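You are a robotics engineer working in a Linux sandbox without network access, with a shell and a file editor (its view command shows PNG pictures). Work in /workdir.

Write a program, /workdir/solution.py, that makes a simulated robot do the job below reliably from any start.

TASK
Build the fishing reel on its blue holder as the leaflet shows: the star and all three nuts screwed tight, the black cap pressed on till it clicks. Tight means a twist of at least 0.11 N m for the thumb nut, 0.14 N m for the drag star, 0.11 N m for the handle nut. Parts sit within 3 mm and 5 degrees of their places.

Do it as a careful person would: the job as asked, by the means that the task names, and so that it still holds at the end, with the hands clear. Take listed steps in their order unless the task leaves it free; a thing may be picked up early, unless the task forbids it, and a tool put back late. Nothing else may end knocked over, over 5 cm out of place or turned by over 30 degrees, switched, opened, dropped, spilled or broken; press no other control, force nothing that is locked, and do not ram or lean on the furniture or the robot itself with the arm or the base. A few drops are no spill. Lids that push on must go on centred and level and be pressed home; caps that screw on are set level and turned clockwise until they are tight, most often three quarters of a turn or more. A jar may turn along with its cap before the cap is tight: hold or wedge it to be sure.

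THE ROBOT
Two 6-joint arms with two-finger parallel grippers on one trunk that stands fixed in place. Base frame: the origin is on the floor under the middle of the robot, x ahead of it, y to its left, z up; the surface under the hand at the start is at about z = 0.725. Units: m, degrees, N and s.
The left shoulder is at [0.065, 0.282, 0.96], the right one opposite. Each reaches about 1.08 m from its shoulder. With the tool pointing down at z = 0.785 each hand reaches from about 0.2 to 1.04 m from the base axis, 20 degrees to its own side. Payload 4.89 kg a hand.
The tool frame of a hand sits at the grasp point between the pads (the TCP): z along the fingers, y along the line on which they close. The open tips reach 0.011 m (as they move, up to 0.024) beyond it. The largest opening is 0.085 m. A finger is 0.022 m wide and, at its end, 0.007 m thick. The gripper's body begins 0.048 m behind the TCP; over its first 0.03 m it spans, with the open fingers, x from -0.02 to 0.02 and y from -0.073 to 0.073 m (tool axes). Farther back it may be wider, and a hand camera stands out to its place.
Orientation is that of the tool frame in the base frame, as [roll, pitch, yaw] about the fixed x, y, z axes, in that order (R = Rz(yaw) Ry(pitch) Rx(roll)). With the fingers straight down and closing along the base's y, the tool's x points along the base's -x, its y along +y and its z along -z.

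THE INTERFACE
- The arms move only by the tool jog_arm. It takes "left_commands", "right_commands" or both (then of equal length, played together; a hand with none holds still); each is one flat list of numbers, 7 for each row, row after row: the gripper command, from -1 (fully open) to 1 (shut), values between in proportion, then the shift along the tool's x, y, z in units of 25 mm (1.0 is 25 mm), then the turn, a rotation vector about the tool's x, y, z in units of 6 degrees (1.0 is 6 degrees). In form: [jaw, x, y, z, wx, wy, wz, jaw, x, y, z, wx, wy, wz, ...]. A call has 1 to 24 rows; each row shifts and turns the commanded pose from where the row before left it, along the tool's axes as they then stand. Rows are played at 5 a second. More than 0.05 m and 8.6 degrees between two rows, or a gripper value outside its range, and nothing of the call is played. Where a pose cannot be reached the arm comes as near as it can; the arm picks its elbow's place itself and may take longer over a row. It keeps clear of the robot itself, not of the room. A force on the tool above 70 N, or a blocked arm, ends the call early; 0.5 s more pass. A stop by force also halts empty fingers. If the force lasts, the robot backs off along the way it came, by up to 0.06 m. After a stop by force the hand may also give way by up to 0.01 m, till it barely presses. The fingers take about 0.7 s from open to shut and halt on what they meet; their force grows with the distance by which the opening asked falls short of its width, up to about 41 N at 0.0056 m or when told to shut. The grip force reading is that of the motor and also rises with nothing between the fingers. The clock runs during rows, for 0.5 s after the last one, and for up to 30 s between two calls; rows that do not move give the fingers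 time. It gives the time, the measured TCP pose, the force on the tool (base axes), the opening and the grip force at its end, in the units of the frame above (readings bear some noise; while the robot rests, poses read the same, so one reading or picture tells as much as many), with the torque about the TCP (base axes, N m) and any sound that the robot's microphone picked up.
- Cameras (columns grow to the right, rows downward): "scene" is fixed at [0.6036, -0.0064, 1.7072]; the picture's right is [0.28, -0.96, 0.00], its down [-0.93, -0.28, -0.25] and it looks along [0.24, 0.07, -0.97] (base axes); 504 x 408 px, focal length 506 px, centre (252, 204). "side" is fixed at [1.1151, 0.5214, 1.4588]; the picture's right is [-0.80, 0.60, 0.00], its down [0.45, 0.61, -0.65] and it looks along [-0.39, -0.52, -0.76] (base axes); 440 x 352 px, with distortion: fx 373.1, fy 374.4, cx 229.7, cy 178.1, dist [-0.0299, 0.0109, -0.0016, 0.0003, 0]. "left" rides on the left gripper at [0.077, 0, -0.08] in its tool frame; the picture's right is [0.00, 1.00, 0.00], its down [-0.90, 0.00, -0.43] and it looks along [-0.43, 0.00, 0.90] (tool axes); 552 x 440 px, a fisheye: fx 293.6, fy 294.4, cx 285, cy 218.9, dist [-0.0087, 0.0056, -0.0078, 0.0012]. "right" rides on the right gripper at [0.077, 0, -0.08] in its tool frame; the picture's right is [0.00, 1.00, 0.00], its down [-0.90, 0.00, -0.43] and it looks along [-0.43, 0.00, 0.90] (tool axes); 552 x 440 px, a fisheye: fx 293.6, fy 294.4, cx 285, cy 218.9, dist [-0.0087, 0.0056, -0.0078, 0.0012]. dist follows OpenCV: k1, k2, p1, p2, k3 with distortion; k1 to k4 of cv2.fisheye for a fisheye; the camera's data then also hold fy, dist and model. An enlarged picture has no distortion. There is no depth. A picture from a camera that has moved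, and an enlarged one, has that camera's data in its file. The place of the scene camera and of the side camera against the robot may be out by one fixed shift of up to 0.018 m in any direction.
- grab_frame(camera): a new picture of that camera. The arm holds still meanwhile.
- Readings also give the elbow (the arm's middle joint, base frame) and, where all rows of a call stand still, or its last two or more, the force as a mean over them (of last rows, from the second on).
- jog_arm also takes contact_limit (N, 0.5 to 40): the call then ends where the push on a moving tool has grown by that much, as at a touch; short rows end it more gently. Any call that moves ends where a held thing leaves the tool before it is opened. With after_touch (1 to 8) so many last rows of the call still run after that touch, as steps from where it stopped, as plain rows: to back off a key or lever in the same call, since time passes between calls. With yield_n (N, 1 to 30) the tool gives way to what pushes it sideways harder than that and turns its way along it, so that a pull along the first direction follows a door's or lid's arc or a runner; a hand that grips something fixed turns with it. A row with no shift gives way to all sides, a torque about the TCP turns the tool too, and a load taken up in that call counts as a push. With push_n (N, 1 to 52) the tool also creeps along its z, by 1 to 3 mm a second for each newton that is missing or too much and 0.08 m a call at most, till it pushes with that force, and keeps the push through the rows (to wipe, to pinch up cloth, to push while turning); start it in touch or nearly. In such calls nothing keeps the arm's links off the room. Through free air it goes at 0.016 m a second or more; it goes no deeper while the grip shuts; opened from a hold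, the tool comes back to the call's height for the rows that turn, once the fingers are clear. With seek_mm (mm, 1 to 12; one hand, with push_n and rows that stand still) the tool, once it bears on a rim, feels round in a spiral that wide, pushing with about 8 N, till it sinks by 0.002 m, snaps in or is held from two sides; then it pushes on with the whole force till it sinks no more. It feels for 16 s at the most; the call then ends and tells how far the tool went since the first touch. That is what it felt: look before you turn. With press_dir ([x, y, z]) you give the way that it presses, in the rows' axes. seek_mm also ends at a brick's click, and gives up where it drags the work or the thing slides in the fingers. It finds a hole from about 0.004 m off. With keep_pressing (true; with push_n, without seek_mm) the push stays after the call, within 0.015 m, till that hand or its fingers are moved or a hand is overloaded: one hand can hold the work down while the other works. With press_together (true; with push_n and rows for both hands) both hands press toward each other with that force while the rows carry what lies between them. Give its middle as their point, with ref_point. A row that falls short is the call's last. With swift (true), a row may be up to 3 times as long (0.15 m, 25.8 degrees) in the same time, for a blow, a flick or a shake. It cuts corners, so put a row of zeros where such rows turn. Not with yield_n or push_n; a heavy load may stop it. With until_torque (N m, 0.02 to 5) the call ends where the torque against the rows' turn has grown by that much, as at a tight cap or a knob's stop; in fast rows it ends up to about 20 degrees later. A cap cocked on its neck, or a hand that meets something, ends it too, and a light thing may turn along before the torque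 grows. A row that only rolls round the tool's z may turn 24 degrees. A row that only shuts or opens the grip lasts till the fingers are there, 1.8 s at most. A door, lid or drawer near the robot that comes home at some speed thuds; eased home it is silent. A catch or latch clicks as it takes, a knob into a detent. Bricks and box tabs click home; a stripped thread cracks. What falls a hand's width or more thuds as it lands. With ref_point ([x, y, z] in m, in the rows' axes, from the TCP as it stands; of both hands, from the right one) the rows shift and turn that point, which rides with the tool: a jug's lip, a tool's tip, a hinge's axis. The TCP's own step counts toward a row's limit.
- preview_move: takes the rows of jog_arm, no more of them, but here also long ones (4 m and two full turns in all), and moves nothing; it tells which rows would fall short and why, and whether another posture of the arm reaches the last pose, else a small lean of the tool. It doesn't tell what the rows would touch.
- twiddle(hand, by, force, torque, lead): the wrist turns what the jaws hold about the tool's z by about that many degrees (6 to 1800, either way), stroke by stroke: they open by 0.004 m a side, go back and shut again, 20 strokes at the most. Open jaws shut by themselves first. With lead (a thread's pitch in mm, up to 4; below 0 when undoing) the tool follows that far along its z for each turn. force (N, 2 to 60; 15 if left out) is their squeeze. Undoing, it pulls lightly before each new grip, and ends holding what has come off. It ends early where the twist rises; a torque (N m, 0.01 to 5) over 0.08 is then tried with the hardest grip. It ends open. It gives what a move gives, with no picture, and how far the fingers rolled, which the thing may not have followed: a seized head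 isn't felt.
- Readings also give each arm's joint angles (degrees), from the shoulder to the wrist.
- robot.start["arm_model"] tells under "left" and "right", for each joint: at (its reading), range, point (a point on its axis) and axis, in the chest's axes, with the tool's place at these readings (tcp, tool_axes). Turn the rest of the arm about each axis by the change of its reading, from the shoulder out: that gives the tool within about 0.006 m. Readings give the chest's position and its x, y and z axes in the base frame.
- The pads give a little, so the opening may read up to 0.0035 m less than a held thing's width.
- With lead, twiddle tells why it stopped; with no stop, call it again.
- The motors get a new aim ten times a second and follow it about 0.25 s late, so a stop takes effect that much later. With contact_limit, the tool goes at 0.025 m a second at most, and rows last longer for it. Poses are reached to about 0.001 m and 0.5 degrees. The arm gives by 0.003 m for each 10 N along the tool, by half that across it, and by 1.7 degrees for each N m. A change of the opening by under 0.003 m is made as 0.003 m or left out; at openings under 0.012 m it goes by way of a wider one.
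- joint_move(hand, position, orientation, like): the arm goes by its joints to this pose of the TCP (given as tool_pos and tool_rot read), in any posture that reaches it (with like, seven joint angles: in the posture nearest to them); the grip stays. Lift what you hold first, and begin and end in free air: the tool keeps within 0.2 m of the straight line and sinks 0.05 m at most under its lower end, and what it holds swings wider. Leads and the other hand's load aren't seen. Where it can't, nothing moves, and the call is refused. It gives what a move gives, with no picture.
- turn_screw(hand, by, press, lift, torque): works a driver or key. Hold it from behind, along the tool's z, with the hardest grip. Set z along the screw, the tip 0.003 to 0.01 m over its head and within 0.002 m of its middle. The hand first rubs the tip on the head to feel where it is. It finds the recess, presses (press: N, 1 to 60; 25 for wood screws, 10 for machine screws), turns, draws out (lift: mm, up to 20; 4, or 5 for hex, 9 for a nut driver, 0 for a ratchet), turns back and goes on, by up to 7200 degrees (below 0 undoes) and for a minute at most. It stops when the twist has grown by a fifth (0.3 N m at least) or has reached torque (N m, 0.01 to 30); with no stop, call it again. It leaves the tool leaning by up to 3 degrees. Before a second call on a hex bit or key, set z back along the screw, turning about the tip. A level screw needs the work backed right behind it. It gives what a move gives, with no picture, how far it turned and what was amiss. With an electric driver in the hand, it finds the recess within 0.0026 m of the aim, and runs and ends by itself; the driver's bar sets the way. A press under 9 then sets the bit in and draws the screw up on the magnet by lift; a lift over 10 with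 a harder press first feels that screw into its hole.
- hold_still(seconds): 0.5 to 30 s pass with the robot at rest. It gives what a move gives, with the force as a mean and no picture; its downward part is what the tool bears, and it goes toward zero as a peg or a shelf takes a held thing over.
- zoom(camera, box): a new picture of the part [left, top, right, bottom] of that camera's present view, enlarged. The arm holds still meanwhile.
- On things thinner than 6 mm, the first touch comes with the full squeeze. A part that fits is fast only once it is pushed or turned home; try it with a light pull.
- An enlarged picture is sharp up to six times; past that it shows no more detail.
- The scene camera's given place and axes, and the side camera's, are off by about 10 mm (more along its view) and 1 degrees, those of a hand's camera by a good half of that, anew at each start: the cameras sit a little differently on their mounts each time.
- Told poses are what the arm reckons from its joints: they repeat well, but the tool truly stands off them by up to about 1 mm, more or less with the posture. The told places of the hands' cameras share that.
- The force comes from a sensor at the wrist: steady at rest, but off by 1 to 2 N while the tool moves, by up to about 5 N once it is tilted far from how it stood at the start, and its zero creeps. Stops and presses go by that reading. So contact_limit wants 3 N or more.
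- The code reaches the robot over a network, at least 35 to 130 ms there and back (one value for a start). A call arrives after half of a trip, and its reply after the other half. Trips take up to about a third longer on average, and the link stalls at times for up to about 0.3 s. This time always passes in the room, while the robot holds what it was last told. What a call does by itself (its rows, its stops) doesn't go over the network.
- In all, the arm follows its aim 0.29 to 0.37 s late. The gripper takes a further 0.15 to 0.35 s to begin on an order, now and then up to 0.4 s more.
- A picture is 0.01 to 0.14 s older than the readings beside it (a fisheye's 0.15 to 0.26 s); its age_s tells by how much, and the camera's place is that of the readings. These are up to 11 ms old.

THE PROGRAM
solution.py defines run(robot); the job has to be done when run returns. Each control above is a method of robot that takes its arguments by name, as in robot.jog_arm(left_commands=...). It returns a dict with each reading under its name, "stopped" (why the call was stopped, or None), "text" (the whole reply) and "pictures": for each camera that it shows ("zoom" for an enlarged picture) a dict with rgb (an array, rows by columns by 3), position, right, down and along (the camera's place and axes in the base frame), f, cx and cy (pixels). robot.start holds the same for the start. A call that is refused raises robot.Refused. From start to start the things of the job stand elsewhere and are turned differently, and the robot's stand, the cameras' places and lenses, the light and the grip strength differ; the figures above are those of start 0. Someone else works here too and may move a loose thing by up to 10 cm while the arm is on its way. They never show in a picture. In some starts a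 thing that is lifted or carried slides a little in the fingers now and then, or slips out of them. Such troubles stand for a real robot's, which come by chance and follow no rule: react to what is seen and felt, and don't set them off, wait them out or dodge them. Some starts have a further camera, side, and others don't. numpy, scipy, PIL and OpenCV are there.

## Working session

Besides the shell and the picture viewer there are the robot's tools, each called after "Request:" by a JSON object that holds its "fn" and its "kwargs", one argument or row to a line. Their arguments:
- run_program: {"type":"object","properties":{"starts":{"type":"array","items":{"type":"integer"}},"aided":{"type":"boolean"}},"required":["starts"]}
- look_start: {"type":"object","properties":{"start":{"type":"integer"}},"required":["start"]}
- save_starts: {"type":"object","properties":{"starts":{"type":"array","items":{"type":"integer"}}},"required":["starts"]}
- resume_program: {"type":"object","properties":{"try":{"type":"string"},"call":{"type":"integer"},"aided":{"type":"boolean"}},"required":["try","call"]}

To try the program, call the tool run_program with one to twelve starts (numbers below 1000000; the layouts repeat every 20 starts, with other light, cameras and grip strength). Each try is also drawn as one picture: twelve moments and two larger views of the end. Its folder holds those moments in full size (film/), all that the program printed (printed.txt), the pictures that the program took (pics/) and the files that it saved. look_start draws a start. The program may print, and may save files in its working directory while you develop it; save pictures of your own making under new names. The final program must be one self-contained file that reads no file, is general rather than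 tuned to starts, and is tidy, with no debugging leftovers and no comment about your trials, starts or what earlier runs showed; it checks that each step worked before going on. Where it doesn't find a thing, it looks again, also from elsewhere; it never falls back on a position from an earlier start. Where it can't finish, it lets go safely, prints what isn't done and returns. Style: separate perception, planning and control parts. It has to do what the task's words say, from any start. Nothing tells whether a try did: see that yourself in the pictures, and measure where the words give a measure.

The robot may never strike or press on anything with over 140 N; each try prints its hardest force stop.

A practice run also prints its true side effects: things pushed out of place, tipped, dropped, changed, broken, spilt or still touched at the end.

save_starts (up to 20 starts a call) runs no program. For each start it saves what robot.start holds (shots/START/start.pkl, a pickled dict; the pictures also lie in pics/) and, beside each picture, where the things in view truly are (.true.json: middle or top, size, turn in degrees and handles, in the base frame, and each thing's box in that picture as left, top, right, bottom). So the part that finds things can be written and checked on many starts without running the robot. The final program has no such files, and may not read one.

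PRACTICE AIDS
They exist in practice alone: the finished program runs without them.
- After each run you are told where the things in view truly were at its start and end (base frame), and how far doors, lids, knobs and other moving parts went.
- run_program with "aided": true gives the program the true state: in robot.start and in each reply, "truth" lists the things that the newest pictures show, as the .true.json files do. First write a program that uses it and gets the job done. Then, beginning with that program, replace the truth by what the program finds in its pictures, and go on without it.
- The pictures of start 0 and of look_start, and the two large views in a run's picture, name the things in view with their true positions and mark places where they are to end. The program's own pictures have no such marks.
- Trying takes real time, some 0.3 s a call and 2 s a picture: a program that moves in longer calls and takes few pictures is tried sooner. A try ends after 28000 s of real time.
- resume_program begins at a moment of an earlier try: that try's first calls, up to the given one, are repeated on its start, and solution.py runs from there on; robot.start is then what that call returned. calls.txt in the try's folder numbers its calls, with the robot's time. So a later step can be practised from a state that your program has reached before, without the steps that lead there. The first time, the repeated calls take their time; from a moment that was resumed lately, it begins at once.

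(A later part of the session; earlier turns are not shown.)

```bash
cd /workdir; cat src/50_plan.py
```

```text
# ----------------------------------------------------------------------------
# Planning
# ----------------------------------------------------------------------------

SIDES = {"left": 1, "right": -1}
ROLL_LIMIT = 162.0
LEANS = (0, 3, -3, 6, 9, 12, 18, 24, 30, 36)
STEEP_LEANS = (*LEANS, 42, 48, 54, 60)
PLAY = 9.0           # how much wider than a part the fingers open
THIN = 3.0
FALLEN = 32.0        # the tilt beyond which a part has to be set upright first


def arm_base(side):
    return np.array([60.0, 420.0 * SIDES[side], 960.0])


def wrist_of(side, tool):
    """The wrist's middle joint as seen from the shoulder, the direction of the link to it, and that of the arm."""
    z = tool.R[:, 2]
    wrist = tool.p - 242 * z - arm_base(side)
    bearing = np.arctan2(wrist[1], wrist[0]) + np.arcsin(SIDES[side] * 134 / max(np.hypot(*wrist[:2]), 134))
    ahead = np.array([np.cos(bearing), np.sin(bearing), 0.0])
    return wrist, unit(np.array([-z[2] * ahead[0], -z[2] * ahead[1], z @ ahead])), ahead


def stretch(side, tool):
    """How much further the arm could stretch at a tool pose, and the angle of its last joint there."""
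    wrist, link, ahead = wrist_of(side, tool)
    end = wrist - 100 * link
    return 817 - np.hypot(end @ ahead, end[2]), np.degrees(np.arctan2(link @ tool.R[:, 1], -link @ tool.R[:, 0]))


def arm_points(side, tool, skin):
    """A skin at a tool pose, and the underside of the wrist, which gets low when the tool leans."""
    wrist, link, ahead = wrist_of(side, tool)
    joints = arm_base(side) + wrist - 100 * link + np.outer((0, 65, 130), SIDES[side] * np.cross(UP, ahead))
    return np.r_[tool(skin), (joints[:, None] + 40 * FACES[:36:4] - 46 * UP).reshape(-1, 3)]


def strain(side, *tools):
    """A cost for postures near the arm's limits; infinite beyond them."""
    reserves, rolls = np.array([stretch(side, tool) for tool in tools]).T
    reserve, roll = reserves.min(), np.abs(rolls).max()
    return np.inf if reserve < 4 or roll > ROLL_LIMIT else max(0.0, 1 - reserve / 25) + 3 / (reserve + 15) + roll / 400


def pulled_in(side, tool):
    """The nearest pose at the same height that the arm reaches."""
    while stretch(side, tool)[0] < 4:
        tool = tool.shifted(2 * unit((arm_base(side) - tool.p) * (1, 1, 0)))
    return tool


def swing_between(side, start, goal):
    """The turn about the upright from one pose to another, the way round that keeps the last joint in its range."""
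    q = Rotation.from_matrix(goal.R @ start.R.T).as_quat()
    rolled = stretch(side, start)[1] - stretch(side, goal)[1]
    return rolled + wrap(np.degrees(2 * np.arctan2(q[2], q[3])) - rolled)


def line(side, start, goal, step, finer=1):
    """Evenly spaced poses from after start up to goal."""
    yaw = swing_between(side, start, goal)
    rest = Rotation.from_matrix(start.R.T @ turn(UP, -yaw) @ goal.R).as_rotvec(degrees=True)
    count = finer * int(1 + max(np.linalg.norm(goal.p - start.p) / step, np.hypot(yaw, np.linalg.norm(rest)) / 8.0))
    return [Pose(turn(UP, yaw * t) @ start.R @ Rotation.from_rotvec(rest * t, degrees=True).as_matrix(),
                 start.p + t * (goal.p - start.p)) for t in np.arange(1, count + 1) / count]


@lru_cache(maxsize=None)
def hand_skin(opening, shutting_to):
    """The gripper's surface in the tool frame, as deep as its fingers get while they shut."""
    points = SIDEWAYS(hand_shape(opening).skin)
    points = points[(points[:, 2] > -130) | (np.arange(len(points)) % 5 == 0)]
    return points + UP * (tip_depth(shutting_to) - tip_depth(opening))


@lru_cache(maxsize=None)
def skin_at(width, holding):
    """The gripper's surface around a part of some width, and also that of the shut fingers where it is holding it."""
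    ajar, shut = hand_skin(round(width + PLAY), round(width)), hand_skin(round(width), round(width))
    return np.r_[ajar, shut[shut[:, 2] > -30]] if holding else ajar


def route(side, start, goal, skin, relief, loaded, clearance=10.0):
    """Poses from start to goal, over whatever is in the way; a load is carried low and slowly."""
    wide, finer = relief.widened(7), 4
    level = goal.raised(min(0.0, start.p[2] - goal.p[2])) if loaded else goal
    poses = [start] + line(side, start, level, 22.0 if loaded else 40.0, finer)
    for _ in range(2):
        needs = np.array([pose.p[2] + max(0.0, clearance - wide.gap(arm_points(side, pose, skin))) for pose in poses])
        needs = np.array([needs[max(0, i - finer):i + finer + 1].max() for i in range(len(poses))])
        needs = np.minimum(np.maximum.accumulate(needs), np.maximum.accumulate(needs[::-1])[::-1])
        poses = [pulled_in(side, pose.raised(z - pose.p[2])) for pose, z in zip(poses, needs)]
    corners = [start] + poses[::finer] + [goal]
    return [pose for a, b in zip(corners, corners[1:]) for pose in line(side, a, b, 45.0)]


def cleared(side, tool, skin, relief, clearance=10.0):
    """A pose raised until it is clear of everything."""
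    return pulled_in(side, tool.raised(max(0.0, clearance - relief.widened(7).gap(arm_points(side, tool, skin)))))


def viewpoints(side, tool, mount, skin, body, others, relief):
    """Two poses, rolled from the given one, from which the hand's camera sees most of a body."""
    found = []
    for roll in (0, 60, -60, 120, -120):
        pose = cleared(side, tool @ placed(yaw=roll), skin, relief)
        if abs(stretch(side, tool)[1] + roll) < ROLL_LIMIT:
            eye, marks = (pose @ mount).p, body.pose(body.shape.skin[::1 + len(body.shape.skin) // 60])
            hidden = np.any([other.hides(marks, eye, 0.0) for other in others], axis=0).mean()
            found.append((hidden + abs(roll) / 300 + (pose.p[2] - tool.p[2]) / 300, pose))
    return [pose for _, pose in sorted(found, key=lambda pair: pair[0])[1::-1]]


def calibration_poses(side, target):
    """Tool poses from which the hand's camera sees the holder from several sides and distances."""
    bearing = np.degrees(np.arctan2(*(target - arm_base(side))[1::-1]))
    poses = []
    for swing, extra, roll, distance in ((0, 0, 0, 200), (0, 0, -90, 140), (0, 0, 0, 140), (0, 0, 90, 140),
                                         (0, 25, 0, 140), (35, 12, 0, 160), (-35, 12, 0, 160)):
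        for lean in range(0, 40, 3):
            R = tool_axes(bearing + swing, lean + extra) @ turn(UP, roll)
            if stretch(side, Pose(R, target - distance * R[:, 2]))[0] > 20:
                poses.append(Pose(R, target - distance * R[:, 2]))
                break
    return poses


def grasp_at(site, heading, lean, shift=0.0):
    """The tool's pose in a part's frame, with the lowest corner of the pads at the site's `tips`."""
    side = 1 if lean >= 0 else -1
    corner = turn(UP, heading) @ (shift - side * 11 * (1 - abs(lean) / 50), 0, 0) + (*site.at, site.tips)
    R = tool_axes(heading, lean)
    return Pose(R, corner - R @ (11 * side, 0, tip_depth(site.width)))


def least_hold(site):
    """How much of a wall the pads must cover; for a thin part the finger tips feel their way down."""
    wall = site.top - site.low
    return -0.6 if wall < THIN else 4.5


def spare_height(site, lean, shift):
    """How much higher than usual the pads may sit and still hold."""
    behind, slope = 11 * (1 - abs(lean) / 50) - np.sign(lean) * shift, np.tan(np.radians(abs(lean)))
    lost = behind * slope if behind >= 0 else -behind / slope
    return site.top - site.tips - lost - least_hold(site)


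@dataclass
class Carry:
    """How a part is to be taken from where it lies to `goal`; the hand comes the last `lead` along the part's axis."""
    cost: float
    side: str
    width: float
    grasp: Pose
    goal: Pose
    lead: float = 0.0


def fit_in(points, relief, least, most):
    """The cost of a lack of room for the hand, and by how much it has to stay higher."""
    options = []
    for room, cost in ((0, 1.2), (2, 0.4), (5, 0.0)):
        rise = max(least, 0.4 - relief.widened(room).gap(points))
        options.append((cost + 0.12 * rise if rise <= most else np.inf, rise))
        if rise > most:
            break
    return min(options)


def grasps(part, here, sides, leans):
    """For each way of holding the hand, the plainest first: its cost and the free grasps with theirs."""
    pose, there = part.body.pose, here.with_bodies([part.body])
    ways = [(site.cost + abs(lean) / 20 + abs(shift) / 15, side, site, lean, shift)
            for side, site, lean, shift in product(sides, SITES[part.kind], leans, (0, 6, -6))
            if shift == 0 or abs(lean) < 10 and part.kind not in PERIODS]
    for base, side, site, lean, shift in sorted(ways, key=lambda way: way[0]):
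        found = []
        for heading in site.headings:
            grasp = grasp_at(site, heading, lean, shift)
            tool = pose @ grasp
            cost = base + strain(side, tool, tool.raised(60))
            cost += sum(np.linalg.norm(tool.p - bad.p) < 15 and angle_between(tool, bad) < 18 for bad in part.shunned)
            if cost < np.inf:
                least = max(0.0, 0.4 - there.gap(tool(skin_at(site.width, False))))
                points = arm_points(side, tool, skin_at(site.width, True))
                cramped, rise = fit_in(points, here, least, spare_height(site, lean, shift))
                if cramped < np.inf:
                    found.append((cost + cramped, grasp.raised(rise)))
        yield base, side, site, sorted(found, key=lambda pair: pair[0])


def cost_of_taking(part, here):
    """The cost of the best grasp on a part."""
    least = np.inf
    for base, _, _, options in grasps(part, here, SIDES, STEEP_LEANS):
        if base > least:
            break
        least = min([least] + [cost for cost, _ in options])
    return least


def carries(part, goal, period, max_drop, here, sides, leans):
    """The better ways to take a part to `goal`, or to that turned by a multiple of `period`; best first.

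    `here` is the relief without the part.
    """
    headroom = here.under(goal(part.body.shape.skin)).max() + 14 - goal.p[2]
    found, least = [], np.inf
    for base, side, site, options in grasps(part, here, sides, leans):
        if base > least or part.body.pose.tilt > FALLEN:
            break
        for (cost, grasp), yaw in product(options if period > 10 else options[:1], np.arange(0, 360, period)):
            place = goal @ placed(yaw=yaw)
            cost += strain(side, place @ grasp, (place @ grasp).raised(headroom))
            if cost < np.inf:
                cramped, _ = fit_in(arm_points(side, place @ grasp, skin_at(site.width, True)), here, 0.0, max_drop)
                rolled = abs(stretch(side, place @ grasp)[1] - stretch(side, part.body.pose @ grasp)[1])
                if cramped < np.inf:
                    cost += 0.5 * cramped + rolled / 900
                    found.append(Carry(cost, side, site.width, grasp, place, site.top - site.tips + 4))
                    least = min(least, cost)
    return sorted(found, key=lambda carry: carry.cost)


def plan_fitting(bench, part, step, sides=SIDES):
    """The best way to take a part straight to its seat, if there is one."""
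    period = 10.0 if step.twist else PERIODS.get(part.kind, 10.0)
    return next(iter(carries(part, bench.seat(step), period, step.drop, bench.relief(part), sides, LEANS)), None)


def free_spots(part, board, here):
    """Places on the board with room for a part; the roomiest and nearest first."""
    room = cv2.distanceTransform(np.uint8(here.heights == BOARD_Z), cv2.DIST_L2, 3)[::10, ::10]
    places = np.moveaxis(np.indices(room.shape), 0, -1) * 10 + Relief.ORIGIN
    radius = part.body.shape.radius
    worth = (np.minimum(room, radius + 35) - 0.2 * np.maximum(places[..., 0] - board.p[0] + 60, 0)
             - 0.05 * np.linalg.norm(places - part.body.pose.p[:2], axis=-1))
    free = room > radius + 4
    while free.any():
        place = places[free][np.argmax(worth[free])]
        free &= np.linalg.norm(places - place, axis=-1) > 50
        yield placed(*place, BOARD_Z)


def spare_shift(site, grasp, along):
    """How far a grasp may be shifted along a direction of the part's frame and still hold."""
    shifts, length = np.arange(0.0, 30.0, 0.25), site.top - site.low
    wall = site.frame(np.linspace((*site.at, site.low), (*site.at, site.top), 40))
    x, _, z = np.moveaxis(grasp.inverse()(wall - shifts[:, None, None] * along), -1, 0)
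    held = length * np.mean((np.abs(x) < 11) & (np.abs(z - tip_depth(site.width) + 18) < 18), 1)
    return shifts[held > max(least_hold(site), 0.3 * length)].max(initial=-1.0)


def grasps_all_round(part, here, sides):
    """The free grasps on a part that lies any way up, each after its cost, hand and site."""
    pose, there = part.body.pose, here.with_bodies([part.body])
    if part.kind not in PERIODS:
        pose = pose @ placed(yaw=np.degrees(np.arctan2(pose.R[2, 1], pose.R[2, 0])))
    for site in SITES[part.kind] + SPARE_SITES.get(part.kind, []):
        for heading, lean in product((heading for heading in site.headings if heading % 15 == 0), range(-180, 180, 6)):
            R, middle = tool_axes(heading, lean), (*site.at, (site.low + site.top) / 2)
            tool = pose @ site.frame @ Pose(R, middle - (tip_depth(site.width) - 9) * R[:, 2])
            if tool.tilt < 112 or abs(tool.R[2, 1]) > (0.7 if part.kind in PERIODS else 0.3):
                continue
            for side in sides:
                cost = site.cost + strain(side, tool, tool.raised(60)) + (180 - tool.tilt) / 90 + 2 * abs(tool.R[2, 1])
                if cost < np.inf:
                    least = max(0.0, 0.4 - there.gap(tool(skin_at(site.width, False))))
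                    most = spare_shift(site, pose.inverse() @ tool, pose.R[2])
                    cramped, rise = fit_in(arm_points(side, tool, skin_at(site.width, True)), here, least, most)
                    if cramped < np.inf:
                        yield cost + 0.5 * cramped, side, site, part.body.pose.inverse() @ tool.raised(rise)


def way_up(kind, R):
    """0 for a part that stands, 1 for one on its side and 2 for one upside down."""
    return int(round(Pose(R).tilt / 90)) % (2 if kind in REVERSIBLE else 3)


def ways_to_set_down(kind, grasp):
    """Orientations in which a held part can be let go, each after its cost; it may be left to tip on its foot."""
    shape, across = SHAPES[kind], grasp.R[:, 1]
    tipping = np.degrees(np.arctan2(np.linalg.norm(shape.blocks[0].outline, axis=1).min(), shape.centre[2]))
    ways = [(8 * share ** 2, turn(across, end + share * tipping))
            for share in (0, 0.2, -0.2, 0.4, -0.4) for end in (0, 180)[:1 + (kind in REVERSIBLE)]]
    if kind in PERIODS:
        others = [pose.R for pose in ways_to_lie(kind)]
    elif abs(across[2]) > 0.9:
        others = [turn((1, 0, 0), 90.0) @ turn(UP, roll) for roll in range(0, 360, 15)]
    else:
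        others = [turn(across, angle) for angle in (90, -90, 180)]
    return ways + [(0.0, R) for R in others if way_up(kind, R)]


def turnovers(part, here, board, holds, way):
    """Carries, the best first, that leave a part on the board in a given way up."""
    shape, ends, found = part.body.shape, [], []
    for cost, side, site, grasp in holds:
        for extra, R in ways_to_set_down(part.kind, grasp):
            lean = 180 - Pose(R @ grasp.R).tilt
            if way_up(part.kind, R) == way and lean < 72:
                skin, floor = skin_at(site.width, True), np.min(shape.corners @ R[2])
                rise = max(0.0, 0.6 + floor - np.min(grasp(skin) @ R[2]))
                held = grasp.shifted(rise * R[2])
                if rise <= spare_shift(site, grasp, R[2]) and here.gap((part.body.pose @ held)(skin)) > 0.2:
                    rest = Pose(R, (*-(R @ shape.middle)[:2], -floor))
                    ends.append((cost + extra + (lean / 55) ** 2 + 0.06 * rise, side, site, held, rest))
    spots = list(islice(free_spots(part, board, here), 6))
    for cost, side, site, grasp, rest in sorted(ends, key=lambda end: end[0])[:50]:
        for (rank, spot), yaw in product(enumerate(spots), range(0, 360, 20)):
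            goal = spot @ placed(yaw=yaw) @ rest
            swung = abs(swing_between(side, part.body.pose @ grasp, goal @ grasp))
            effort = strain(side, goal @ grasp) + 0.05 * rank + swung / 600
            found.append(Carry(cost + effort, side, site.width, grasp, goal))
    things = Relief(np.where(here.heights > BOARD_Z, here.heights, TABLE_Z)).widened(5)
    for carry in takewhile(lambda carry: carry.cost < np.inf, sorted(found, key=lambda carry: carry.cost)):
        side, first, last = carry.side, part.body.pose @ carry.grasp, carry.goal @ carry.grasp
        points = arm_points(side, last, skin_at(carry.width, True))
        if (min(here.gap(points), things.gap(points) - 3) > 0.2
                and strain(side, *line(side, first.raised(50), last.raised(50), 45.0)) < np.inf):
            yield carry


def plan_righting(bench, part, sides=SIDES, ways=3):
    """A carry that stands a fallen part up, or else one after which it is nearer to that."""
    here = bench.relief(part)
    holds = list(grasps_all_round(part, here, sides))
    for way in range(ways):
        tried, plans = [], []
        for carry in turnovers(part, here, bench.board.pose, holds, way):
            if way == 0:
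                return carry
            if all(turned_by(part.kind, carry.goal, goal) > 40 for goal in tried):
                tried.append(carry.goal)
                body, part.body = part.body, part.body.at(carry.goal)
                sequel, part.body = plan_righting(bench, part, SIDES, way), body
                plans += [replace(carry, cost=carry.cost + sequel.cost)] if sequel else []
                if len(plans) == 3 or len(tried) == 8:
                    break
        if plans:
            return min(plans, key=lambda carry: carry.cost)
    return None


def plan_relay(bench, part, step, sides=SIDES):
    """A way to a place on the board from which a part can be taken to its seat, or at least a step toward that."""
    here, period = bench.relief(part), 10.0 if step.twist else PERIODS.get(part.kind, 10.0)
    for spot in islice(free_spots(part, bench.board.pose, here), 5):
        tried = []
        for carry in carries(part, spot, 10.0, 3.0, here, sides, STEEP_LEANS):
            if all(abs(wrap(carry.goal.yaw - yaw, period)) > 40 for yaw in tried):
                tried.append(carry.goal.yaw)
                moved = Part(part.kind, part.body.at(carry.goal))
                if carries(moved, bench.seat(step), period, step.drop, here, SIDES, LEANS):
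                    return carry
    return plan_righting(bench, part, sides)


def hemmed_in(bench, part):
    """Whether the growing reel would make a part hard to take."""
    if np.linalg.norm(part.body.pose.p - bench.holder.body.pose.p) > 150:
        return False
    later = cost_of_taking(part, bench.relief_before(part))
    return later > 1.5 and later > cost_of_taking(part, bench.relief(part)) + 0.3


@dataclass
class Strokes:
    """How a nut is turned: the hand grips at the heading `first` and turns clockwise by `span`."""
    side: str
    site: Site
    lean: float
    first: float
    span: float

    def next(self, part, seat):
        """The tool's pose for the next grip, across two points of a star, and the turn that is left from there."""
        late = (self.first - part.body.pose.yaw) % PERIODS.get(part.kind, 1e-3)
        return placed(*seat.p) @ grasp_at(self.site, self.first - late, self.lean), self.span - late


def plan_strokes(site, seat, relief):
    """The longest turn that either hand can give a nut on its way down to `seat`."""
    found = []
    for side, lean in product(SIDES, range(0, 31, 3)):
        free = []
        for heading in range(-180, 180, 5):
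            tool = placed(*seat.p) @ grasp_at(site, heading, lean)
            if strain(side, tool, tool.raised(30)) < np.inf and relief.gap(tool(skin_at(site.width, True))) > 0:
                free.append((stretch(side, tool)[1], heading))
        free.sort()
        for i, (_, first) in enumerate(free):
            run = takewhile(lambda pair: wrap(first - 5 * pair[0] - pair[1][1]) == 0, enumerate(free[i:]))
            found.append(Strokes(side, site, lean, first, 5.0 * (len(list(run)) - 1)))
    if not found:
        raise Trouble("there is no room to turn the nut")
    return max(found, key=lambda strokes: strokes.span - 2 * strokes.lean)


def plan_touch(point, relief):
    """The hand and the tool pose with which the shut finger tips best come down on a point."""
    found = []
    for side, lean, heading in product(SIDES, range(0, 31, 3), range(-90, 91, 10)):
        R = tool_axes(heading, lean)
        tool = Pose(R, point - R @ (11.0 * (lean > 0), 0.0, tip_depth(0)))
        if relief.widened(2).gap(tool(hand_skin(0, 0))) > 2.0:
            found.append((strain(side, tool, tool.raised(40)) + lean / 10, side, tool))
    cost, side, tool = min(found, key=lambda option: option[0], default=(np.inf, None, None))
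    if cost == np.inf:
        raise Trouble("there is no room for the fingers")
    return side, tool


def plan_overlook(point, distance, relief):
    """The hand and the tool pose from which a hand's camera sees a point from about a distance."""
    found = []
    for side, lean, heading in product(SIDES, range(0, 41, 10), range(-60, 61, 30)):
        R = tool_axes(heading, lean)
        wanted = Pose(R, point - (Pose(R) @ CAMERA_MOUNT)((0.0, -20.0, distance)))
        tool = cleared(side, wanted, hand_skin(85, 85), relief)
        found.append((strain(side, tool) + lean / 50 + np.linalg.norm(tool.p - wanted.p) / 50, side, tool))
    return min(found, key=lambda option: option[0])[1:]
```

```bash
cd /workdir; cat src/60_control.py
```

```text
# ----------------------------------------------------------------------------
# Control
# ----------------------------------------------------------------------------

GIVE = 0.45          # how far the arm gives for each newton
SNUG = 0.08          # the twist (N m) that tells of a nut meeting its seat


class Lost(Trouble):
    """A part is not where it was thought to be."""


def picture_axes(picture):
    u, _, vt = np.linalg.svd(np.array([picture["right"], picture["down"], picture["along"]]).T)
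    return u @ vt


def view_of(picture, camera, hand=()):
    return View(picture["rgb"], picture["f"], (picture["cx"], picture["cy"]), camera, hand)


def enlarge(robot, camera, pixels, size):
    """An enlarged picture of the square around some pixels."""
    middle = (pixels.min(0) + pixels.max(0)) / 2
    half = min(max(np.ptp(pixels, axis=0).max() / 2, size[0] / 12), min(size) / 2)
    middle = np.clip(middle, half, np.subtract(size, half))
    return robot.zoom(camera=camera, box=[int(v) for v in (*(middle - half), *(middle + half))])["pictures"]["zoom"]


class Hand:
    """One arm with its gripper and its camera.

    `aim` is the pose that the arm was last sent to, `asked` the opening that the fingers were, and `held`
    the width of what they hold.
    """

    def __init__(self, robot, side):
        self.robot, self.side = robot, side
        self.lens = robot.start["pictures"][side]
        self.mount = CAMERA_MOUNT
        self.asked = self.ajar = 85.0
        self.held = None
        self.clicked = False
        self.read(robot.start)
        self.aim, self.still = self.pose, True

    def read(self, reply):
        def value(name):
            return np.array(reply[f"{self.side}_{name}"])
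        axes = Rotation.from_euler("xyz", value("tool_rot"), degrees=True).as_matrix()
        self.pose = Pose(axes, 1e3 * value("tool_pos"))
        self.force, self.torque = value("wrist_force"), value("wrist_torque")
        self.opening, self.squeeze = 1e3 * float(value("width")), float(value("finger_force"))
        self.clicked |= bool(re.search(r"heard:.*(click|snap)", reply["text"]))

    def jog(self, poses, about, **options):
        """One call that moves through poses; `about` is the point of the tool that is kept on its way."""
        rows, point = [], np.zeros(3) if about is None else about
        for a, b in zip([self.aim, *poses], poses):
            step = a.inverse() @ b
            rows += [1 - 2 * self.asked / 85, *(step(point) - point) / 25,
                     *Rotation.from_matrix(step.R).as_rotvec(degrees=True) / 6]
        if about is not None:
            options["ref_point"] = (about / 1e3).tolist()
        try:
            reply = self.robot.jog_arm(**{f"{self.side}_commands": [float(v) for v in rows]}, **options)
        except self.robot.Refused as refusal:
            raise Trouble(f"a move was refused: {refusal}") from refusal
        self.read(reply)
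        self.still = np.abs(rows[-6:]).max() < 1e-3 and not reply["stopped"]
        return reply["stopped"]

    def play(self, poses, about=None, **options):
        """Moves through poses, one a row; tells whether a limit among the options ended that early."""
        for first in range(0, len(poses), 24):
            stopped = self.jog(poses[first:first + 24], about, **options)
            self.aim = poses[first:first + 24][-1]
            astray = (np.linalg.norm(self.pose.p - self.aim.p) > 10 + GIVE * np.linalg.norm(self.force)
                      or angle_between(self.pose, self.aim) > 4)
            if stopped or astray:
                self.aim = self.pose
            self.check_hold()
            if stopped and "asked" in stopped:
                return True
            if stopped or astray:
                raise Trouble(f"the {self.side} arm did not get there: {stopped or 'out of reach'}")
        return False

    def holds(self):
        return self.squeeze > 12 and abs(self.opening - self.held) < 4

    def check_hold(self):
        """Raises a trouble if the fingers have lost their hold."""
        if self.held is not None and not self.holds():
            self.jog([self.aim] * 3, None)
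            if self.opening < 2.5:
                self.held = None
                raise Lost("nothing is between the fingers")
            if not self.holds():
                self.held = self.opening
                raise Trouble("the part has shifted in the fingers")

    def rest(self):
        """Waits for the arm to stand still."""
        if not self.still:
            self.play([self.aim])

    def move(self, goal, step=45.0, **options):
        return self.play(line(self.side, self.aim, goal, step), **options)

    def travel(self, goal, skin, relief):
        self.aim = self.pose
        self.play(route(self.side, self.aim, goal, skin, relief, self.held is not None))

    def settle(self, goal):
        """Comes down on a pose in free air, and corrects the aim by the mean of the readings on the way."""
        self.rest()
        for count, above in enumerate((6.0, 3.0, 0.0), 1):
            self.aim = self.aim.toward(self.pose, 1 / count)
            self.play(line(self.side, self.aim, goal.raised(above), 30.0) + [goal.raised(above)])

    def lower(self, z, limit):
        """Goes straight down to a height; tells whether it met something on the way."""
        return self.move(self.aim.raised(z - self.aim.p[2]), 5.0, contact_limit=limit)

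    def feel_round(self, centre, force):
        """Bears down lightly and rubs round in a growing spiral; tells whether the tool sank."""
        start, height = self.aim.raised(-GIVE * force), self.pose.p[2]
        radii = 0.7 * np.sqrt(np.arange(1, 17))
        poses = [start.swung(centre, 0.9 * r * np.sin(1.9 * i)).shifted((r * np.cos(4.8 * r), r * np.sin(4.8 * r), 0.0))
                 for i, r in enumerate(radii)]
        for first in range(0, len(poses), 4):
            self.play(poses[first:first + 4])
            sank = self.pose.p[2] < height - 1.5
            if sank:
                break
        self.relax()
        return sank

    def relax(self):
        """Stops bearing down."""
        self.play([self.aim.raised(self.pose.p[2] - self.aim.p[2])] * 2)

    def swing(self, centre, degrees, pace, **options):
        """Turns anticlockwise about an upright line by `pace` a row at most; tells whether a limit ended that."""
        start, upright = self.aim, self.aim.tilt > 179
        count = int(abs(degrees) / (pace if upright else min(pace, 8.0))) + 1
        angles = degrees * np.arange(1, count + 1) / count
        if upright:
            return self.play([start @ placed(yaw=-angle) for angle in angles], **options)
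        return self.play([start.swung(centre, angle) for angle in angles], start.inverse()(centre), **options)

    def twist(self, centre):
        """The anticlockwise torque on the hand about an upright line."""
        return self.torque[2] + np.cross(self.pose.p - centre, self.force)[2] / 1e3

    def spin(self, centre, span, pace, limit):
        """Turns what is held clockwise and lets go; tells whether it has resisted."""
        stopped = self.swing(centre, -span, pace, until_torque=limit)
        if stopped:
            self.jog([self.aim], None)     # the arm has overshot and is still on its way back
            self.aim = self.pose
        loaded = self.twist(centre)
        self.open()
        return stopped or loaded - self.twist(centre) > SNUG

    def tighten(self, centre, pace, zero, enough):
        """Turns what is held clockwise in small steps and lets go; returns the greatest twist that it has borne.

        `zero` is the twist on the open hand.  The steps end once the twist is enough.
        """
        twists = [zero]
        while len(twists) < 10 and twists[-1] - zero < enough:
            self.swing(centre, -pace, 8.0)
            twists.append(self.twist(centre))
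        self.open()
        self.play([self.aim])
        return max(twists - np.linspace(zero, self.twist(centre), len(twists)))

    def press(self, force):
        """Pushes down in steps until something clicks or the force is reached."""
        zero, start = self.force[2], self.aim
        for _ in range(8):
            missing = force - (self.force[2] - zero)
            if self.clicked or missing < 4:
                break
            self.move(self.aim.raised(-GIVE * min(missing, 12.0)), 3.0)
        self.move(start.raised(3.0), 8.0)

    def grip(self, opening):
        self.held, self.asked = None, min(opening, 85.0)
        self.play([self.aim])

    def open(self, opening=None):
        """Opens the fingers, as wide as before unless told otherwise."""
        self.ajar = opening or self.ajar
        self.grip(self.ajar)

    def shut_on(self, width):
        self.grip(0.0)
        self.held = width
        self.check_hold()

    def skin(self):
        return hand_skin(round(max(self.opening, self.asked)), round(self.opening))

    def look(self, points, margin):
        """An enlarged view of some points."""
        self.rest()
        local = (self.pose @ self.mount).inverse()(points + margin * FACES[:, None][::3])
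        angles = np.arccos(unit(local)[..., 2:]) * unit(local[..., :2])
        pixels = (self.lens["cx"], self.lens["cy"]) + self.lens["f"] * angles.reshape(-1, 2)
        picture = enlarge(self.robot, self.side, pixels, self.lens["rgb"].shape[1::-1])
        tool = Pose(picture_axes(picture) @ CAMERA_MOUNT.R.T, self.pose.p)
        return view_of(picture, tool @ self.mount, [fingers_in_view(tool, self.opening)])


class Overhead:
    """The fixed camera above the table."""
    SHARPNESS = 2.1      # pixels to the millimetre in a scan

    def __init__(self, robot):
        self.robot = robot
        picture = robot.start["pictures"]["scene"]
        self.camera = Pose(picture_axes(picture), 1e3 * np.array(picture["position"]))

    def glance(self):
        return view_of(self.robot.grab_frame(camera="scene")["pictures"]["scene"], self.camera)

    def scan(self, low, high):
        """A sharp view straight down on the table between two corners, put together from enlarged ones."""
        whole, down = self.glance(), Pose([[0, 1, 0], [1, 0, 0], [0, 0, -1]], self.camera.p)
        canvas = np.zeros((*np.int32(self.SHARPNESS * (high - low)), 3), np.uint8)
        scan = View(canvas, self.SHARPNESS * (down.p[2] - BOARD_Z), self.SHARPNESS * (down.p[:2] - low)[::-1], down)
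        rough, _ = whole.laid_on(scan)
        size, side = whole.valid.shape[::-1], whole.valid.shape[1] // 4
        wanted, valid = scan.laid_on(whole)[1], np.zeros(canvas.shape[:2], bool)
        while wanted.any():
            top = np.argmax(wanted.any(1))
            left = np.argmax(wanted[top:top + side - 6].any(0))
            wanted[top:top + side - 6, left:left + side - 6] = False
            tile = enlarge(self.robot, "scene", np.array([(left, top), (left + side, top + side)]) - 3, size)
            rgb, inside = view_of(tile, self.camera).laid_on(scan)
            if inside.any():
                canvas[inside] = np.clip(rgb[inside] * (rough[inside].mean(0) / rgb[inside].mean(0)), 0, 255)
                valid |= inside
        return View(canvas, scan.f, scan.centre, down, valid=np.uint8(valid))
```

```bash
cd /workdir; cat src/70_job.py
```

```text
# ----------------------------------------------------------------------------
# The job
# ----------------------------------------------------------------------------

AHEAD = np.array([800.0, 0.0, BOARD_Z])     # the middle of the area in which the holder is looked for
ATTEMPTS = 9
SURE = 0.45          # the share of a part's edges that must be seen to believe a fit
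# How far a part may be from where it is expected: along x, y and z, and about them.
GRIPPED = (0.8, 0.8, 0.15, 0.3, 0.3, 2.0)
CARRIED = (0.3, 0.3, 0.3, 0.3, 0.3, 1.0)
ON_SHAFT = (0.5, 0.5, 2.0, 0.3, 0.3, 10.0)


@dataclass
class Load:
    """A part in a hand: the tool's pose in the part's frame, and where the part came from."""
    hand: Hand
    part: Part
    grasp: Pose
    origin: Pose

    def follow(self):
        self.part.body = self.part.body.at(self.hand.pose @ self.grasp.inverse())

    def skin(self):
        return np.r_[self.hand.skin(), self.grasp.inverse()(self.part.body.shape.skin)]


def distinct(places):
    """Leaves out those of some circles that an earlier one covers."""
    earlier = []
    for foot, span in places:
        if all(np.linalg.norm(foot - other) + span > reach + 8 for other, reach in earlier):
            earlier.append((foot, span))
            yield foot, span


class Job:
    """Leads the hands through the leaflet.  `load` is the part in a hand, and `sought` the one last gone for."""

    def __init__(self, robot):
        self.hands = {side: Hand(robot, side) for side in SIDES}
        self.overhead = Overhead(robot)
        self.bench = Bench(placed(*AHEAD))
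        self.load, self.sought = None, self.bench.holder

    # -- getting about

    def go(self, hand, goal):
        relief = self.bench.relief()
        hand.travel(cleared(hand.side, goal, hand.skin(), relief), hand.skin(), relief)

    def park(self, *but):
        """Takes the hands out of the way, the lower one first."""
        for hand in sorted(self.hands.values(), key=lambda hand: hand.pose.p[2]):
            home = Pose(tool_axes(0, 0), (430.0, 430.0 * SIDES[hand.side], 1000.0))
            if hand.side not in but and np.linalg.norm(hand.pose.p - home.p) > 10:
                self.go(hand, home)

    def call(self, side, opening):
        """Gets one hand ready, with the other out of the way."""
        self.park(side)
        self.hands[side].open(opening)
        return self.hands[side]

    def let_go(self, hand):
        self.load = None
        hand.open()
        self.rise(hand)

    def rise(self, hand):
        hand.move(cleared(hand.side, hand.aim.raised(10), hand.skin(), self.bench.relief()), 25.0)

    # -- finding things

    def calibrate(self, hand):
        """Finds how the hand's camera sits on its mount, and with it the holder's place."""
        holder, sightings = self.bench.holder.body, []
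        guess = holder.pose
        for pose in calibration_poses(hand.side, holder.middle):
            self.go(hand, pose)
            view = hand.look(holder.at(guess).corners, (45.0, 18.0, 12.0)[min(len(sightings), 2)])
            support, seen = fit_holder(view, guess if sightings else find_holder(view, guess.p, 130.0))
            if support > SURE:
                sightings.append((view.camera @ hand.mount.inverse(), view.camera.inverse() @ seen))
                hand.mount, guess, miss = fit_mount(sightings, holder)
        if len(sightings) < 4 or miss > 0.5:
            raise Trouble(f"the {hand.side} camera could not be set by the holder")
        return guess

    def scan(self):
        """A sharp view of the board and the table around it."""
        self.park()
        centre = self.bench.board.pose.p[:2]
        return self.overhead.scan(centre - (215, 440), centre + (200, 440))

    def overlook(self, point, radius):
        """A hand's view of the table around a point."""
        side, tool = plan_overlook(point, 330.0, self.bench.relief())
        hand = self.call(side, 85.0)
        self.go(hand, tool)
        return hand.look(point + at_height(circle(radius), 0.0), 0.0)

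    def places_of_holder(self):
        """Where the holder seems to be: as the view from above has it, then as the hands' do."""
        self.park()
        yield find_holder(self.overhead.glance(), AHEAD, 400.0)
        for cell in AHEAD + np.outer((0, 1, -1), (0.0, 200.0, 0.0)):
            yield find_holder(self.overlook(cell, 200.0), cell, 180.0)

    def measure_holder(self):
        """The holder's pose, as the cameras of both hands have it."""
        for rough in self.places_of_holder():
            self.bench = Bench(rough)
            with suppress(Trouble):
                left, right = [self.calibrate(self.call(side, 85.0)) for side in SIDES]
                return left.toward(right, 0.5)
        raise Trouble("the holder is not to be found")

    def prepare(self):
        """Finds the holder, sets the three cameras by it, and finds the parts."""
        holder = self.measure_holder()
        self.bench = Bench(placed(*holder.p[:2], BOARD_Z, holder.yaw))
        view = self.scan()
        _, camera = fit_camera(view, self.bench.board)
        self.overhead.camera = camera @ view.camera.inverse() @ self.overhead.camera
        view.camera = camera
        self.bench.survey(view)
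        if self.bench.missing():
            self.search(LEAFLET[0], holder.p)

    def look_twice(self, hand, tool, part, margin):
        """Two views of a part from around a tool pose."""
        views, bench = [], self.bench
        others = [] if part is bench.holder else bench.bodies(part)
        points = np.concatenate([p.body.corners for p in bench.reel]) if part is bench.holder else part.body.corners
        for pose in viewpoints(hand.side, tool, hand.mount, hand.skin(), part.body, others, bench.relief()):
            self.go(hand, pose)
            views.append(hand.look(points, margin))
        return views

    def sight(self, hand, step, tool):
        """Measures the reel from above the tool pose in which the hand is going to work on it."""
        views = self.look_twice(hand, tool.raised(step.entry - step.seat + 20), self.bench.holder, 4.0)
        if self.bench.measure_reel(views, step) < 0.3:
            raise Trouble("the holder is not where it was")

    def locate(self, hand, part, tool):
        """Measures a loose part from above the tool pose in which it is to be taken."""
        views = self.look_twice(hand, tool.raised(part.body.shape.height), part, 14.0)
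        support, body = track(views, part.body, self.bench.bodies(part), RESTING, (8, 8, 13))
        if body.shape.height < THIN:
            body = body.at(body.pose.raised(max(0.0, -self.bench.ground.gap(body.corners))))
        part.body = body
        if support < SURE - 0.1 * (body.pose.tilt > FALLEN) or not self.bench.bears(part):
            raise Lost(f"the {part.kind} is not where it was")

    def glimpse(self, hand, part, doubt, spans):
        """Measures a part that is right before the hand, as far as it is in sight."""
        view = hand.look(part.body.corners, max(spans) + 2.0)
        support, body = track([view], part.body, self.bench.bodies(part), doubt, spans)
        within_reach = hand.held is None or body.corners[:, 2].max() > hand.pose(hand.skin())[:, 2].min()
        if support > SURE and within_reach:
            part.body = body

    def examine(self, part, foot, span):
        """Measures a part that may lie any way up around a point; tells whether it is there."""
        bench, shape = self.bench, part.body.shape
        side, tool = plan_overlook(foot + 0.6 * shape.radius * UP, 125 + 1.5 * (shape.radius + span), bench.relief())
        part.body = Body(shape, placed(*foot))
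        views = self.look_twice(self.call(side, 85.0), tool, part, span + shape.radius / 2)
        support, part.body = fit_anyhow(views, part.kind, foot, bench.around(foot, part), span)
        failures = sum(np.linalg.norm(pose.p - part.body.middle) < shape.radius + 25 for pose in part.shunned)
        return bench.bears(part) and support - 0.04 * failures > (0.37 if shape.radius > 40 else 0.54)

    def on_its_shaft(self, part, step):
        """Looks whether a lost part has dropped on its own shaft."""
        bench, seat = self.bench, self.bench.seat(step)
        part.body = part.body.at(seat.raised(step.proud))
        side, tool = plan_overlook(seat.p, 170.0, bench.relief())
        views = self.look_twice(self.call(side, 85.0), tool, part, 30.0)
        support, part.body = track(views, part.body, bench.bodies(), ON_SHAFT, (2, 2, 45))
        return support > 0.54 and part.body.pose.p[2] > seat.p[2] - min(3.5, 0.67 * part.body.shape.height)

    def places_to_look(self, kind, survey, near):
        """Where a missing part may lie and how far from there: as the view from above has it, then as the hands' do."""
        bench, radius = self.bench, SHAPES[kind].radius
        changed, strange, reel = survey.changes(bench.backdrop), bench.unexplained(survey), bench.holder.body.pose
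        for pixels in (changed & strange, strange, changed):
            yield from product(islice(bench.suspects(kind, survey, pixels), 2), [radius / 2 + 4])
            if pixels is strange and radius < 20:
                yield reel((74.0, 0.0, 0.0)), 25.0
        if radius < 20:
            yield np.array([*reel.p[:2], bench.relief().without_posts().under(reel((0.0, 25.0, 0.0)))]), 34.0
        cells = bench.board.pose([(x, y, 0.0) for x in (-110, 70) for y in (-280, -90, 90, 280)])
        for cell in sorted(cells, key=lambda cell: np.linalg.norm(cell - near)):
            survey = Survey(self.overlook(cell, 130.0), bench.board)
            yield from product(islice(bench.suspects(kind, survey, bench.unexplained(survey)), 1), [radius / 2 + 4])

    def search(self, step, near):
        """Finds the part that is lost, and any other that is no longer where it was."""
        bench, survey = self.bench, Survey(self.scan(), self.bench.board)
        bench.loose = [part for part in bench.loose if part is not self.sought]
        bench.forget_strays(survey)
        at_reel = np.linalg.norm((near - bench.seat(step).p)[:2]) < 25
        for kind in bench.missing():
            part = Part(kind, Body(SHAPES[kind], Pose()), self.sought.shunned if kind == self.sought.kind else [])
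            places = islice(distinct(self.places_to_look(kind, survey, near)), None if kind == step.kind else 4)
            if (at_reel and kind == step.kind and self.on_its_shaft(part, step)
                    or any(self.examine(part, foot, span) for foot, span in places)):
                bench.add(part)
            at_reel = False

    # -- carrying a part

    def take(self, hand, part, carry):
        """Grips a part and measures how it lies in the fingers."""
        tool, origin = part.body.pose @ carry.grasp, part.body.pose
        above = origin @ carry.grasp.raised(carry.lead)
        start = cleared(hand.side, above, hand.skin(), self.bench.relief(), 5.0)
        flush = part.body.shape.height < THIN and tool(hand.skin())[:, 2].min() > origin.p[2] - 0.5
        self.go(hand, start.raised(6))
        hand.settle(start)
        way = line(hand.side, start, above, 5.0) + line(hand.side, above, tool.raised(-2.5 * flush), 5.0)
        part.shunned.append(tool)
        if hand.play(way, contact_limit=6.0) and hand.pose.p[2] > tool.p[2] + 1.5:
            raise Lost(f"the fingers met something beside the {part.kind}")
        hand.shut_on(carry.width)
        part.shunned.pop()
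        if flush:
            hand.relax()
        self.glimpse(hand, part, GRIPPED, (4, 4, 0))
        self.load = Load(hand, part, part.body.pose.inverse() @ hand.pose, origin)

    def check_grasp(self, span=11.0):
        """Measures the part in the fingers anew, as it may have slid up or down."""
        load = self.load
        load.hand.rest()
        load.follow()
        self.glimpse(load.hand, load.part, CARRIED, (0.5, 0.5, span))
        load.grasp = load.part.body.pose.inverse() @ load.hand.pose

    def lift(self):
        """Draws the load straight up off its peg or shaft; lets go of it if it is fast."""
        hand, part = self.load.hand, self.load.part
        height = max(18.0, 3.0 - self.bench.relief(part).gap(part.body.pose(part.body.shape.skin)))
        if hand.move(hand.aim.raised(height), 3.0, contact_limit=7.0):
            self.load.follow()
            self.let_go(hand)
            raise Trouble(f"the {part.kind} does not come free")

    def bring(self, goal):
        """Lifts the load and carries it to just above whatever stands at a goal."""
        hand, relief, skin = self.load.hand, self.bench.relief(self.load.part), self.load.skin()
        self.lift()
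        hand.travel(cleared(hand.side, goal @ self.load.grasp, skin, relief, 12.0), skin, relief)
        self.check_grasp()

    def set_down(self, goal):
        """Puts the load on the board and lets go of it."""
        hand = self.load.hand
        self.bring(goal)
        tool = goal @ self.load.grasp
        hand.settle(tool.raised(max(6.0, self.load.part.body.pose.p[2] - goal.p[2] - 8)))
        hand.lower(tool.p[2] - 2.0, 5.0)
        self.load.follow()
        self.let_go(hand)

    def descend(self, step, goal):
        """Lowers the load on its shaft as far as it goes; tells whether that is far enough."""
        hand, part = self.load.hand, self.load.part
        for _ in range(4):
            tool = goal @ self.load.grasp
            _, drop = fit_in(tool(skin_at(hand.held, True)), self.bench.relief(part), 0.0, step.drop)
            met = hand.lower(tool.p[2] + (drop or -1.5), 6.0)
            self.check_grasp()
            if part.body.pose.p[2] - goal.p[2] < max(drop, step.proud) + 2.0:
                return True
            if met and not hand.feel_round(part.body.pose.p, 7.0):
                break
        return False

    def insert(self, step, goal):
        """Threads the load on its shaft; returns the goal, turned as the part has gone on."""
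        hand, part = self.load.hand, self.load.part
        for _ in range(3):
            self.bring(goal)
            if part.kind not in PERIODS or step.twist:
                goal = placed(*goal.p, part.body.pose.yaw)
            tool, entry = goal @ self.load.grasp, step.entry - step.seat + 2.5
            hand.settle(tool.raised(part.body.pose.p[2] - goal.p[2] - 8))
            if hand.pose.p[2] > tool.p[2] + entry + 10 and not hand.lower(tool.p[2] + entry + 8, 6.0):
                hand.settle(tool.raised(entry))
            if self.descend(step, goal):
                return goal
        raise Trouble(f"the {part.kind} does not go down its shaft")

    # -- the steps

    def fetch(self, part, step, planner):
        """Measures a part and takes it as a planner has it; returns its goal, or None if it is in its place."""
        self.sought = part
        carry = planner(self.bench, part, step)
        if carry:
            hand = self.call(carry.side, carry.width + PLAY)
            if planner is plan_fitting:
                self.sight(hand, step, carry.goal @ carry.grasp)
            self.locate(hand, part, part.body.pose @ carry.grasp)
            if self.bench.in_place(part, step):
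                return None
            carry = planner(self.bench, part, step, [hand.side])
            if not carry:
                raise Trouble(f"the {part.kind} lies otherwise than was thought")
            self.take(hand, part, carry)
            return carry.goal
        part.shunned.append(part.body.pose)
        raise Lost(f"the {part.kind} cannot be taken as it lies")

    def relay(self, part):
        """Moves a part to a better place on the board, or turns it over there."""
        goal = self.fetch(part, next(step for step in LEAFLET if step.kind == part.kind), plan_relay)
        if goal:
            turned = max(self.load.origin.tilt, goal.tilt) > FALLEN or goal.tilt > 1
            self.set_down(goal)
            foot = np.array([*part.body.middle[:2], BOARD_Z])
            if turned and not self.examine(part, foot, part.body.shape.radius / 2 + 6):
                raise Lost(f"the {part.kind} has not stayed where it was put")

    def place(self, step):
        """Takes a part of the step's kind to its place on the reel."""
        bench = self.bench
        part = min((part for part in bench.loose if part.kind == step.kind), default=None,
                   key=lambda part: np.linalg.norm(part.body.pose.p - bench.seat(step).p))
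        if part is None:
            raise Lost(f"no {step.kind} is in sight")
        for _ in range(4):
            if bench.in_place(part, step) or plan_fitting(bench, part, step):
                break
            self.relay(part)
        goal = not bench.in_place(part, step) and self.fetch(part, step, plan_fitting)
        if goal:
            hand, goal = self.load.hand, self.insert(step, goal)
            self.load, part.body = None, part.body.at(goal.raised(step.proud))
            hand.open()
            self.glimpse(hand, part, ON_SHAFT, (1, 1, 12))
            self.rise(hand)
        if not bench.in_place(part, step):
            raise Trouble(f"the {part.kind} does not sit in its place")
        bench.loose.remove(part)
        bench.fitted.append(part)
        part.body = part.body.at(placed(*bench.seat(step).p, part.body.pose.yaw).raised(step.proud))

    def screw(self, step):
        """Spins the last part down its thread, stroke by stroke, and tightens it until it has twice borne its twist."""
        bench, part, site = self.bench, self.bench.fitted[-1], TURNING_SITES[step.kind]
        strokes = plan_strokes(site, bench.seat(step), bench.relief(part).without_margin())
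        hand, pace = self.call(strokes.side, site.width + PLAY), min(20.0, 500 / site.width)
        self.sight(hand, step, strokes.next(part, bench.seat(step))[0])
        seat = bench.seat(step)
        tool, span = strokes.next(part, seat)
        self.go(hand, tool.raised(10))
        snug, limit, tight = False, SNUG, 0     # a false alarm raises the limit for the next few strokes
        for _ in range(int(5000 / (strokes.span - 30 * (part.kind in PERIODS)))):
            hand.settle(tool)
            self.glimpse(hand, part, ON_SHAFT, (1, 1, 6))
            zero = hand.twist(seat.p)
            hand.grip(0.0)
            if hand.opening < 0.7 * site.width:
                bench.fitted.remove(part)
                raise Lost(f"the {part.kind} is not on its thread")
            hand.move(hand.aim.raised(-1.5))
            if snug:
                twist = hand.tighten(seat.p, 0.3 * pace, zero, 1.4 * step.twist)
                snug = twist > 0.7 * SNUG
                tight = (tight + (twist > step.twist)) * snug
                limit = limit if snug else min(limit + 0.05, 0.2)
            else:
                snug = hand.spin(seat.p, span, pace, limit)
                limit = max(limit - 0.01, SNUG)
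            part.body = part.body.at(part.body.pose.swung(seat.p, hand.pose.yaw - tool.yaw))
            if tight == 2:
                break
            tool, span = strokes.next(part, seat)
            hand.swing(seat.p, swing_between(hand.side, hand.aim, tool), 23.0)
        self.glimpse(hand, part, ON_SHAFT, (1, 1, 6))
        self.rise(hand)
        if tight < 2 or part.body.pose.p[2] > seat.p[2] + 2.5:
            raise Trouble(f"the {part.kind} is not tight on its seat")

    def press(self, step):
        """Presses the last part home with the finger tips."""
        bench, part = self.bench, self.bench.fitted[-1]
        side, tool = plan_touch(part.body.pose((0.0, 0.0, part.body.shape.height)), bench.relief(part))
        hand = self.call(side, 25.0)
        hand.grip(0.0)
        self.go(hand, tool.raised(12))
        hand.settle(tool.raised(5))
        if hand.lower(tool.p[2] - 5, 5.0):
            hand.press(step.push)
        self.rise(hand)
        if not any(hand.clicked for hand in self.hands.values()):
            raise Trouble(f"the {part.kind} has not clicked")
        part.body = part.body.at(placed(*bench.seat(step).p))

    def do(self, number, step):
        """Does what is left of a step; before the first, clears the parts that the reel would hem in."""
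        for part in self.bench.loose if number == 0 else []:
            if hemmed_in(self.bench, part):
                self.relay(part)
        if len(self.bench.fitted) == number:
            self.place(step)
        if step.twist:
            self.screw(step)
        if step.push:
            self.press(step)

    # -- coping with trouble

    def free_hands(self):
        """Puts back what is held, and takes the hands out of the way."""
        if self.load and self.load.hand.held:
            with suppress(Trouble):
                self.check_grasp(40.0)
                self.set_down(self.load.origin)
        for hand in self.hands.values():
            if hand.held or hand.pose.p[2] < 950:
                self.let_go(hand)
                hand.move(pulled_in(hand.side, hand.aim.raised(max(0.0, 870 - hand.aim.p[2]))))
        self.park()

    def persist(self, number, step):
        """Tries a step until it has worked, putting back what is held and searching for what is lost in between."""
        trouble, in_vain = None, 0
        for hand in self.hands.values():
            hand.clicked = False
        for _ in range(ATTEMPTS):
            try:
                if trouble:
                    near = self.load.hand.pose.p if self.load else self.sought.body.pose.p
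                    self.free_hands()
                    if isinstance(trouble, Lost):
                        self.search(step, near)
                        in_vain += all(part.kind != step.kind for part in self.bench.loose)
                return self.do(number, step)
            except Trouble as error:
                trouble = error
                print(f"Step {number + 1}, {step.kind}: {trouble}")
                if in_vain == 2:
                    break
        raise trouble

    def build(self):
        done = 0
        try:
            self.prepare()
            for step in LEAFLET:
                self.persist(done, step)
                done += 1
        except Exception as trouble:     # whatever it was, the hands must still let go
            print(f"Stopped: {trouble}.  Not done: {', '.join(step.kind for step in LEAFLET[done:])}.")
        with suppress(Trouble):
            self.free_hands()


def run(robot):
    Job(robot).build()
```

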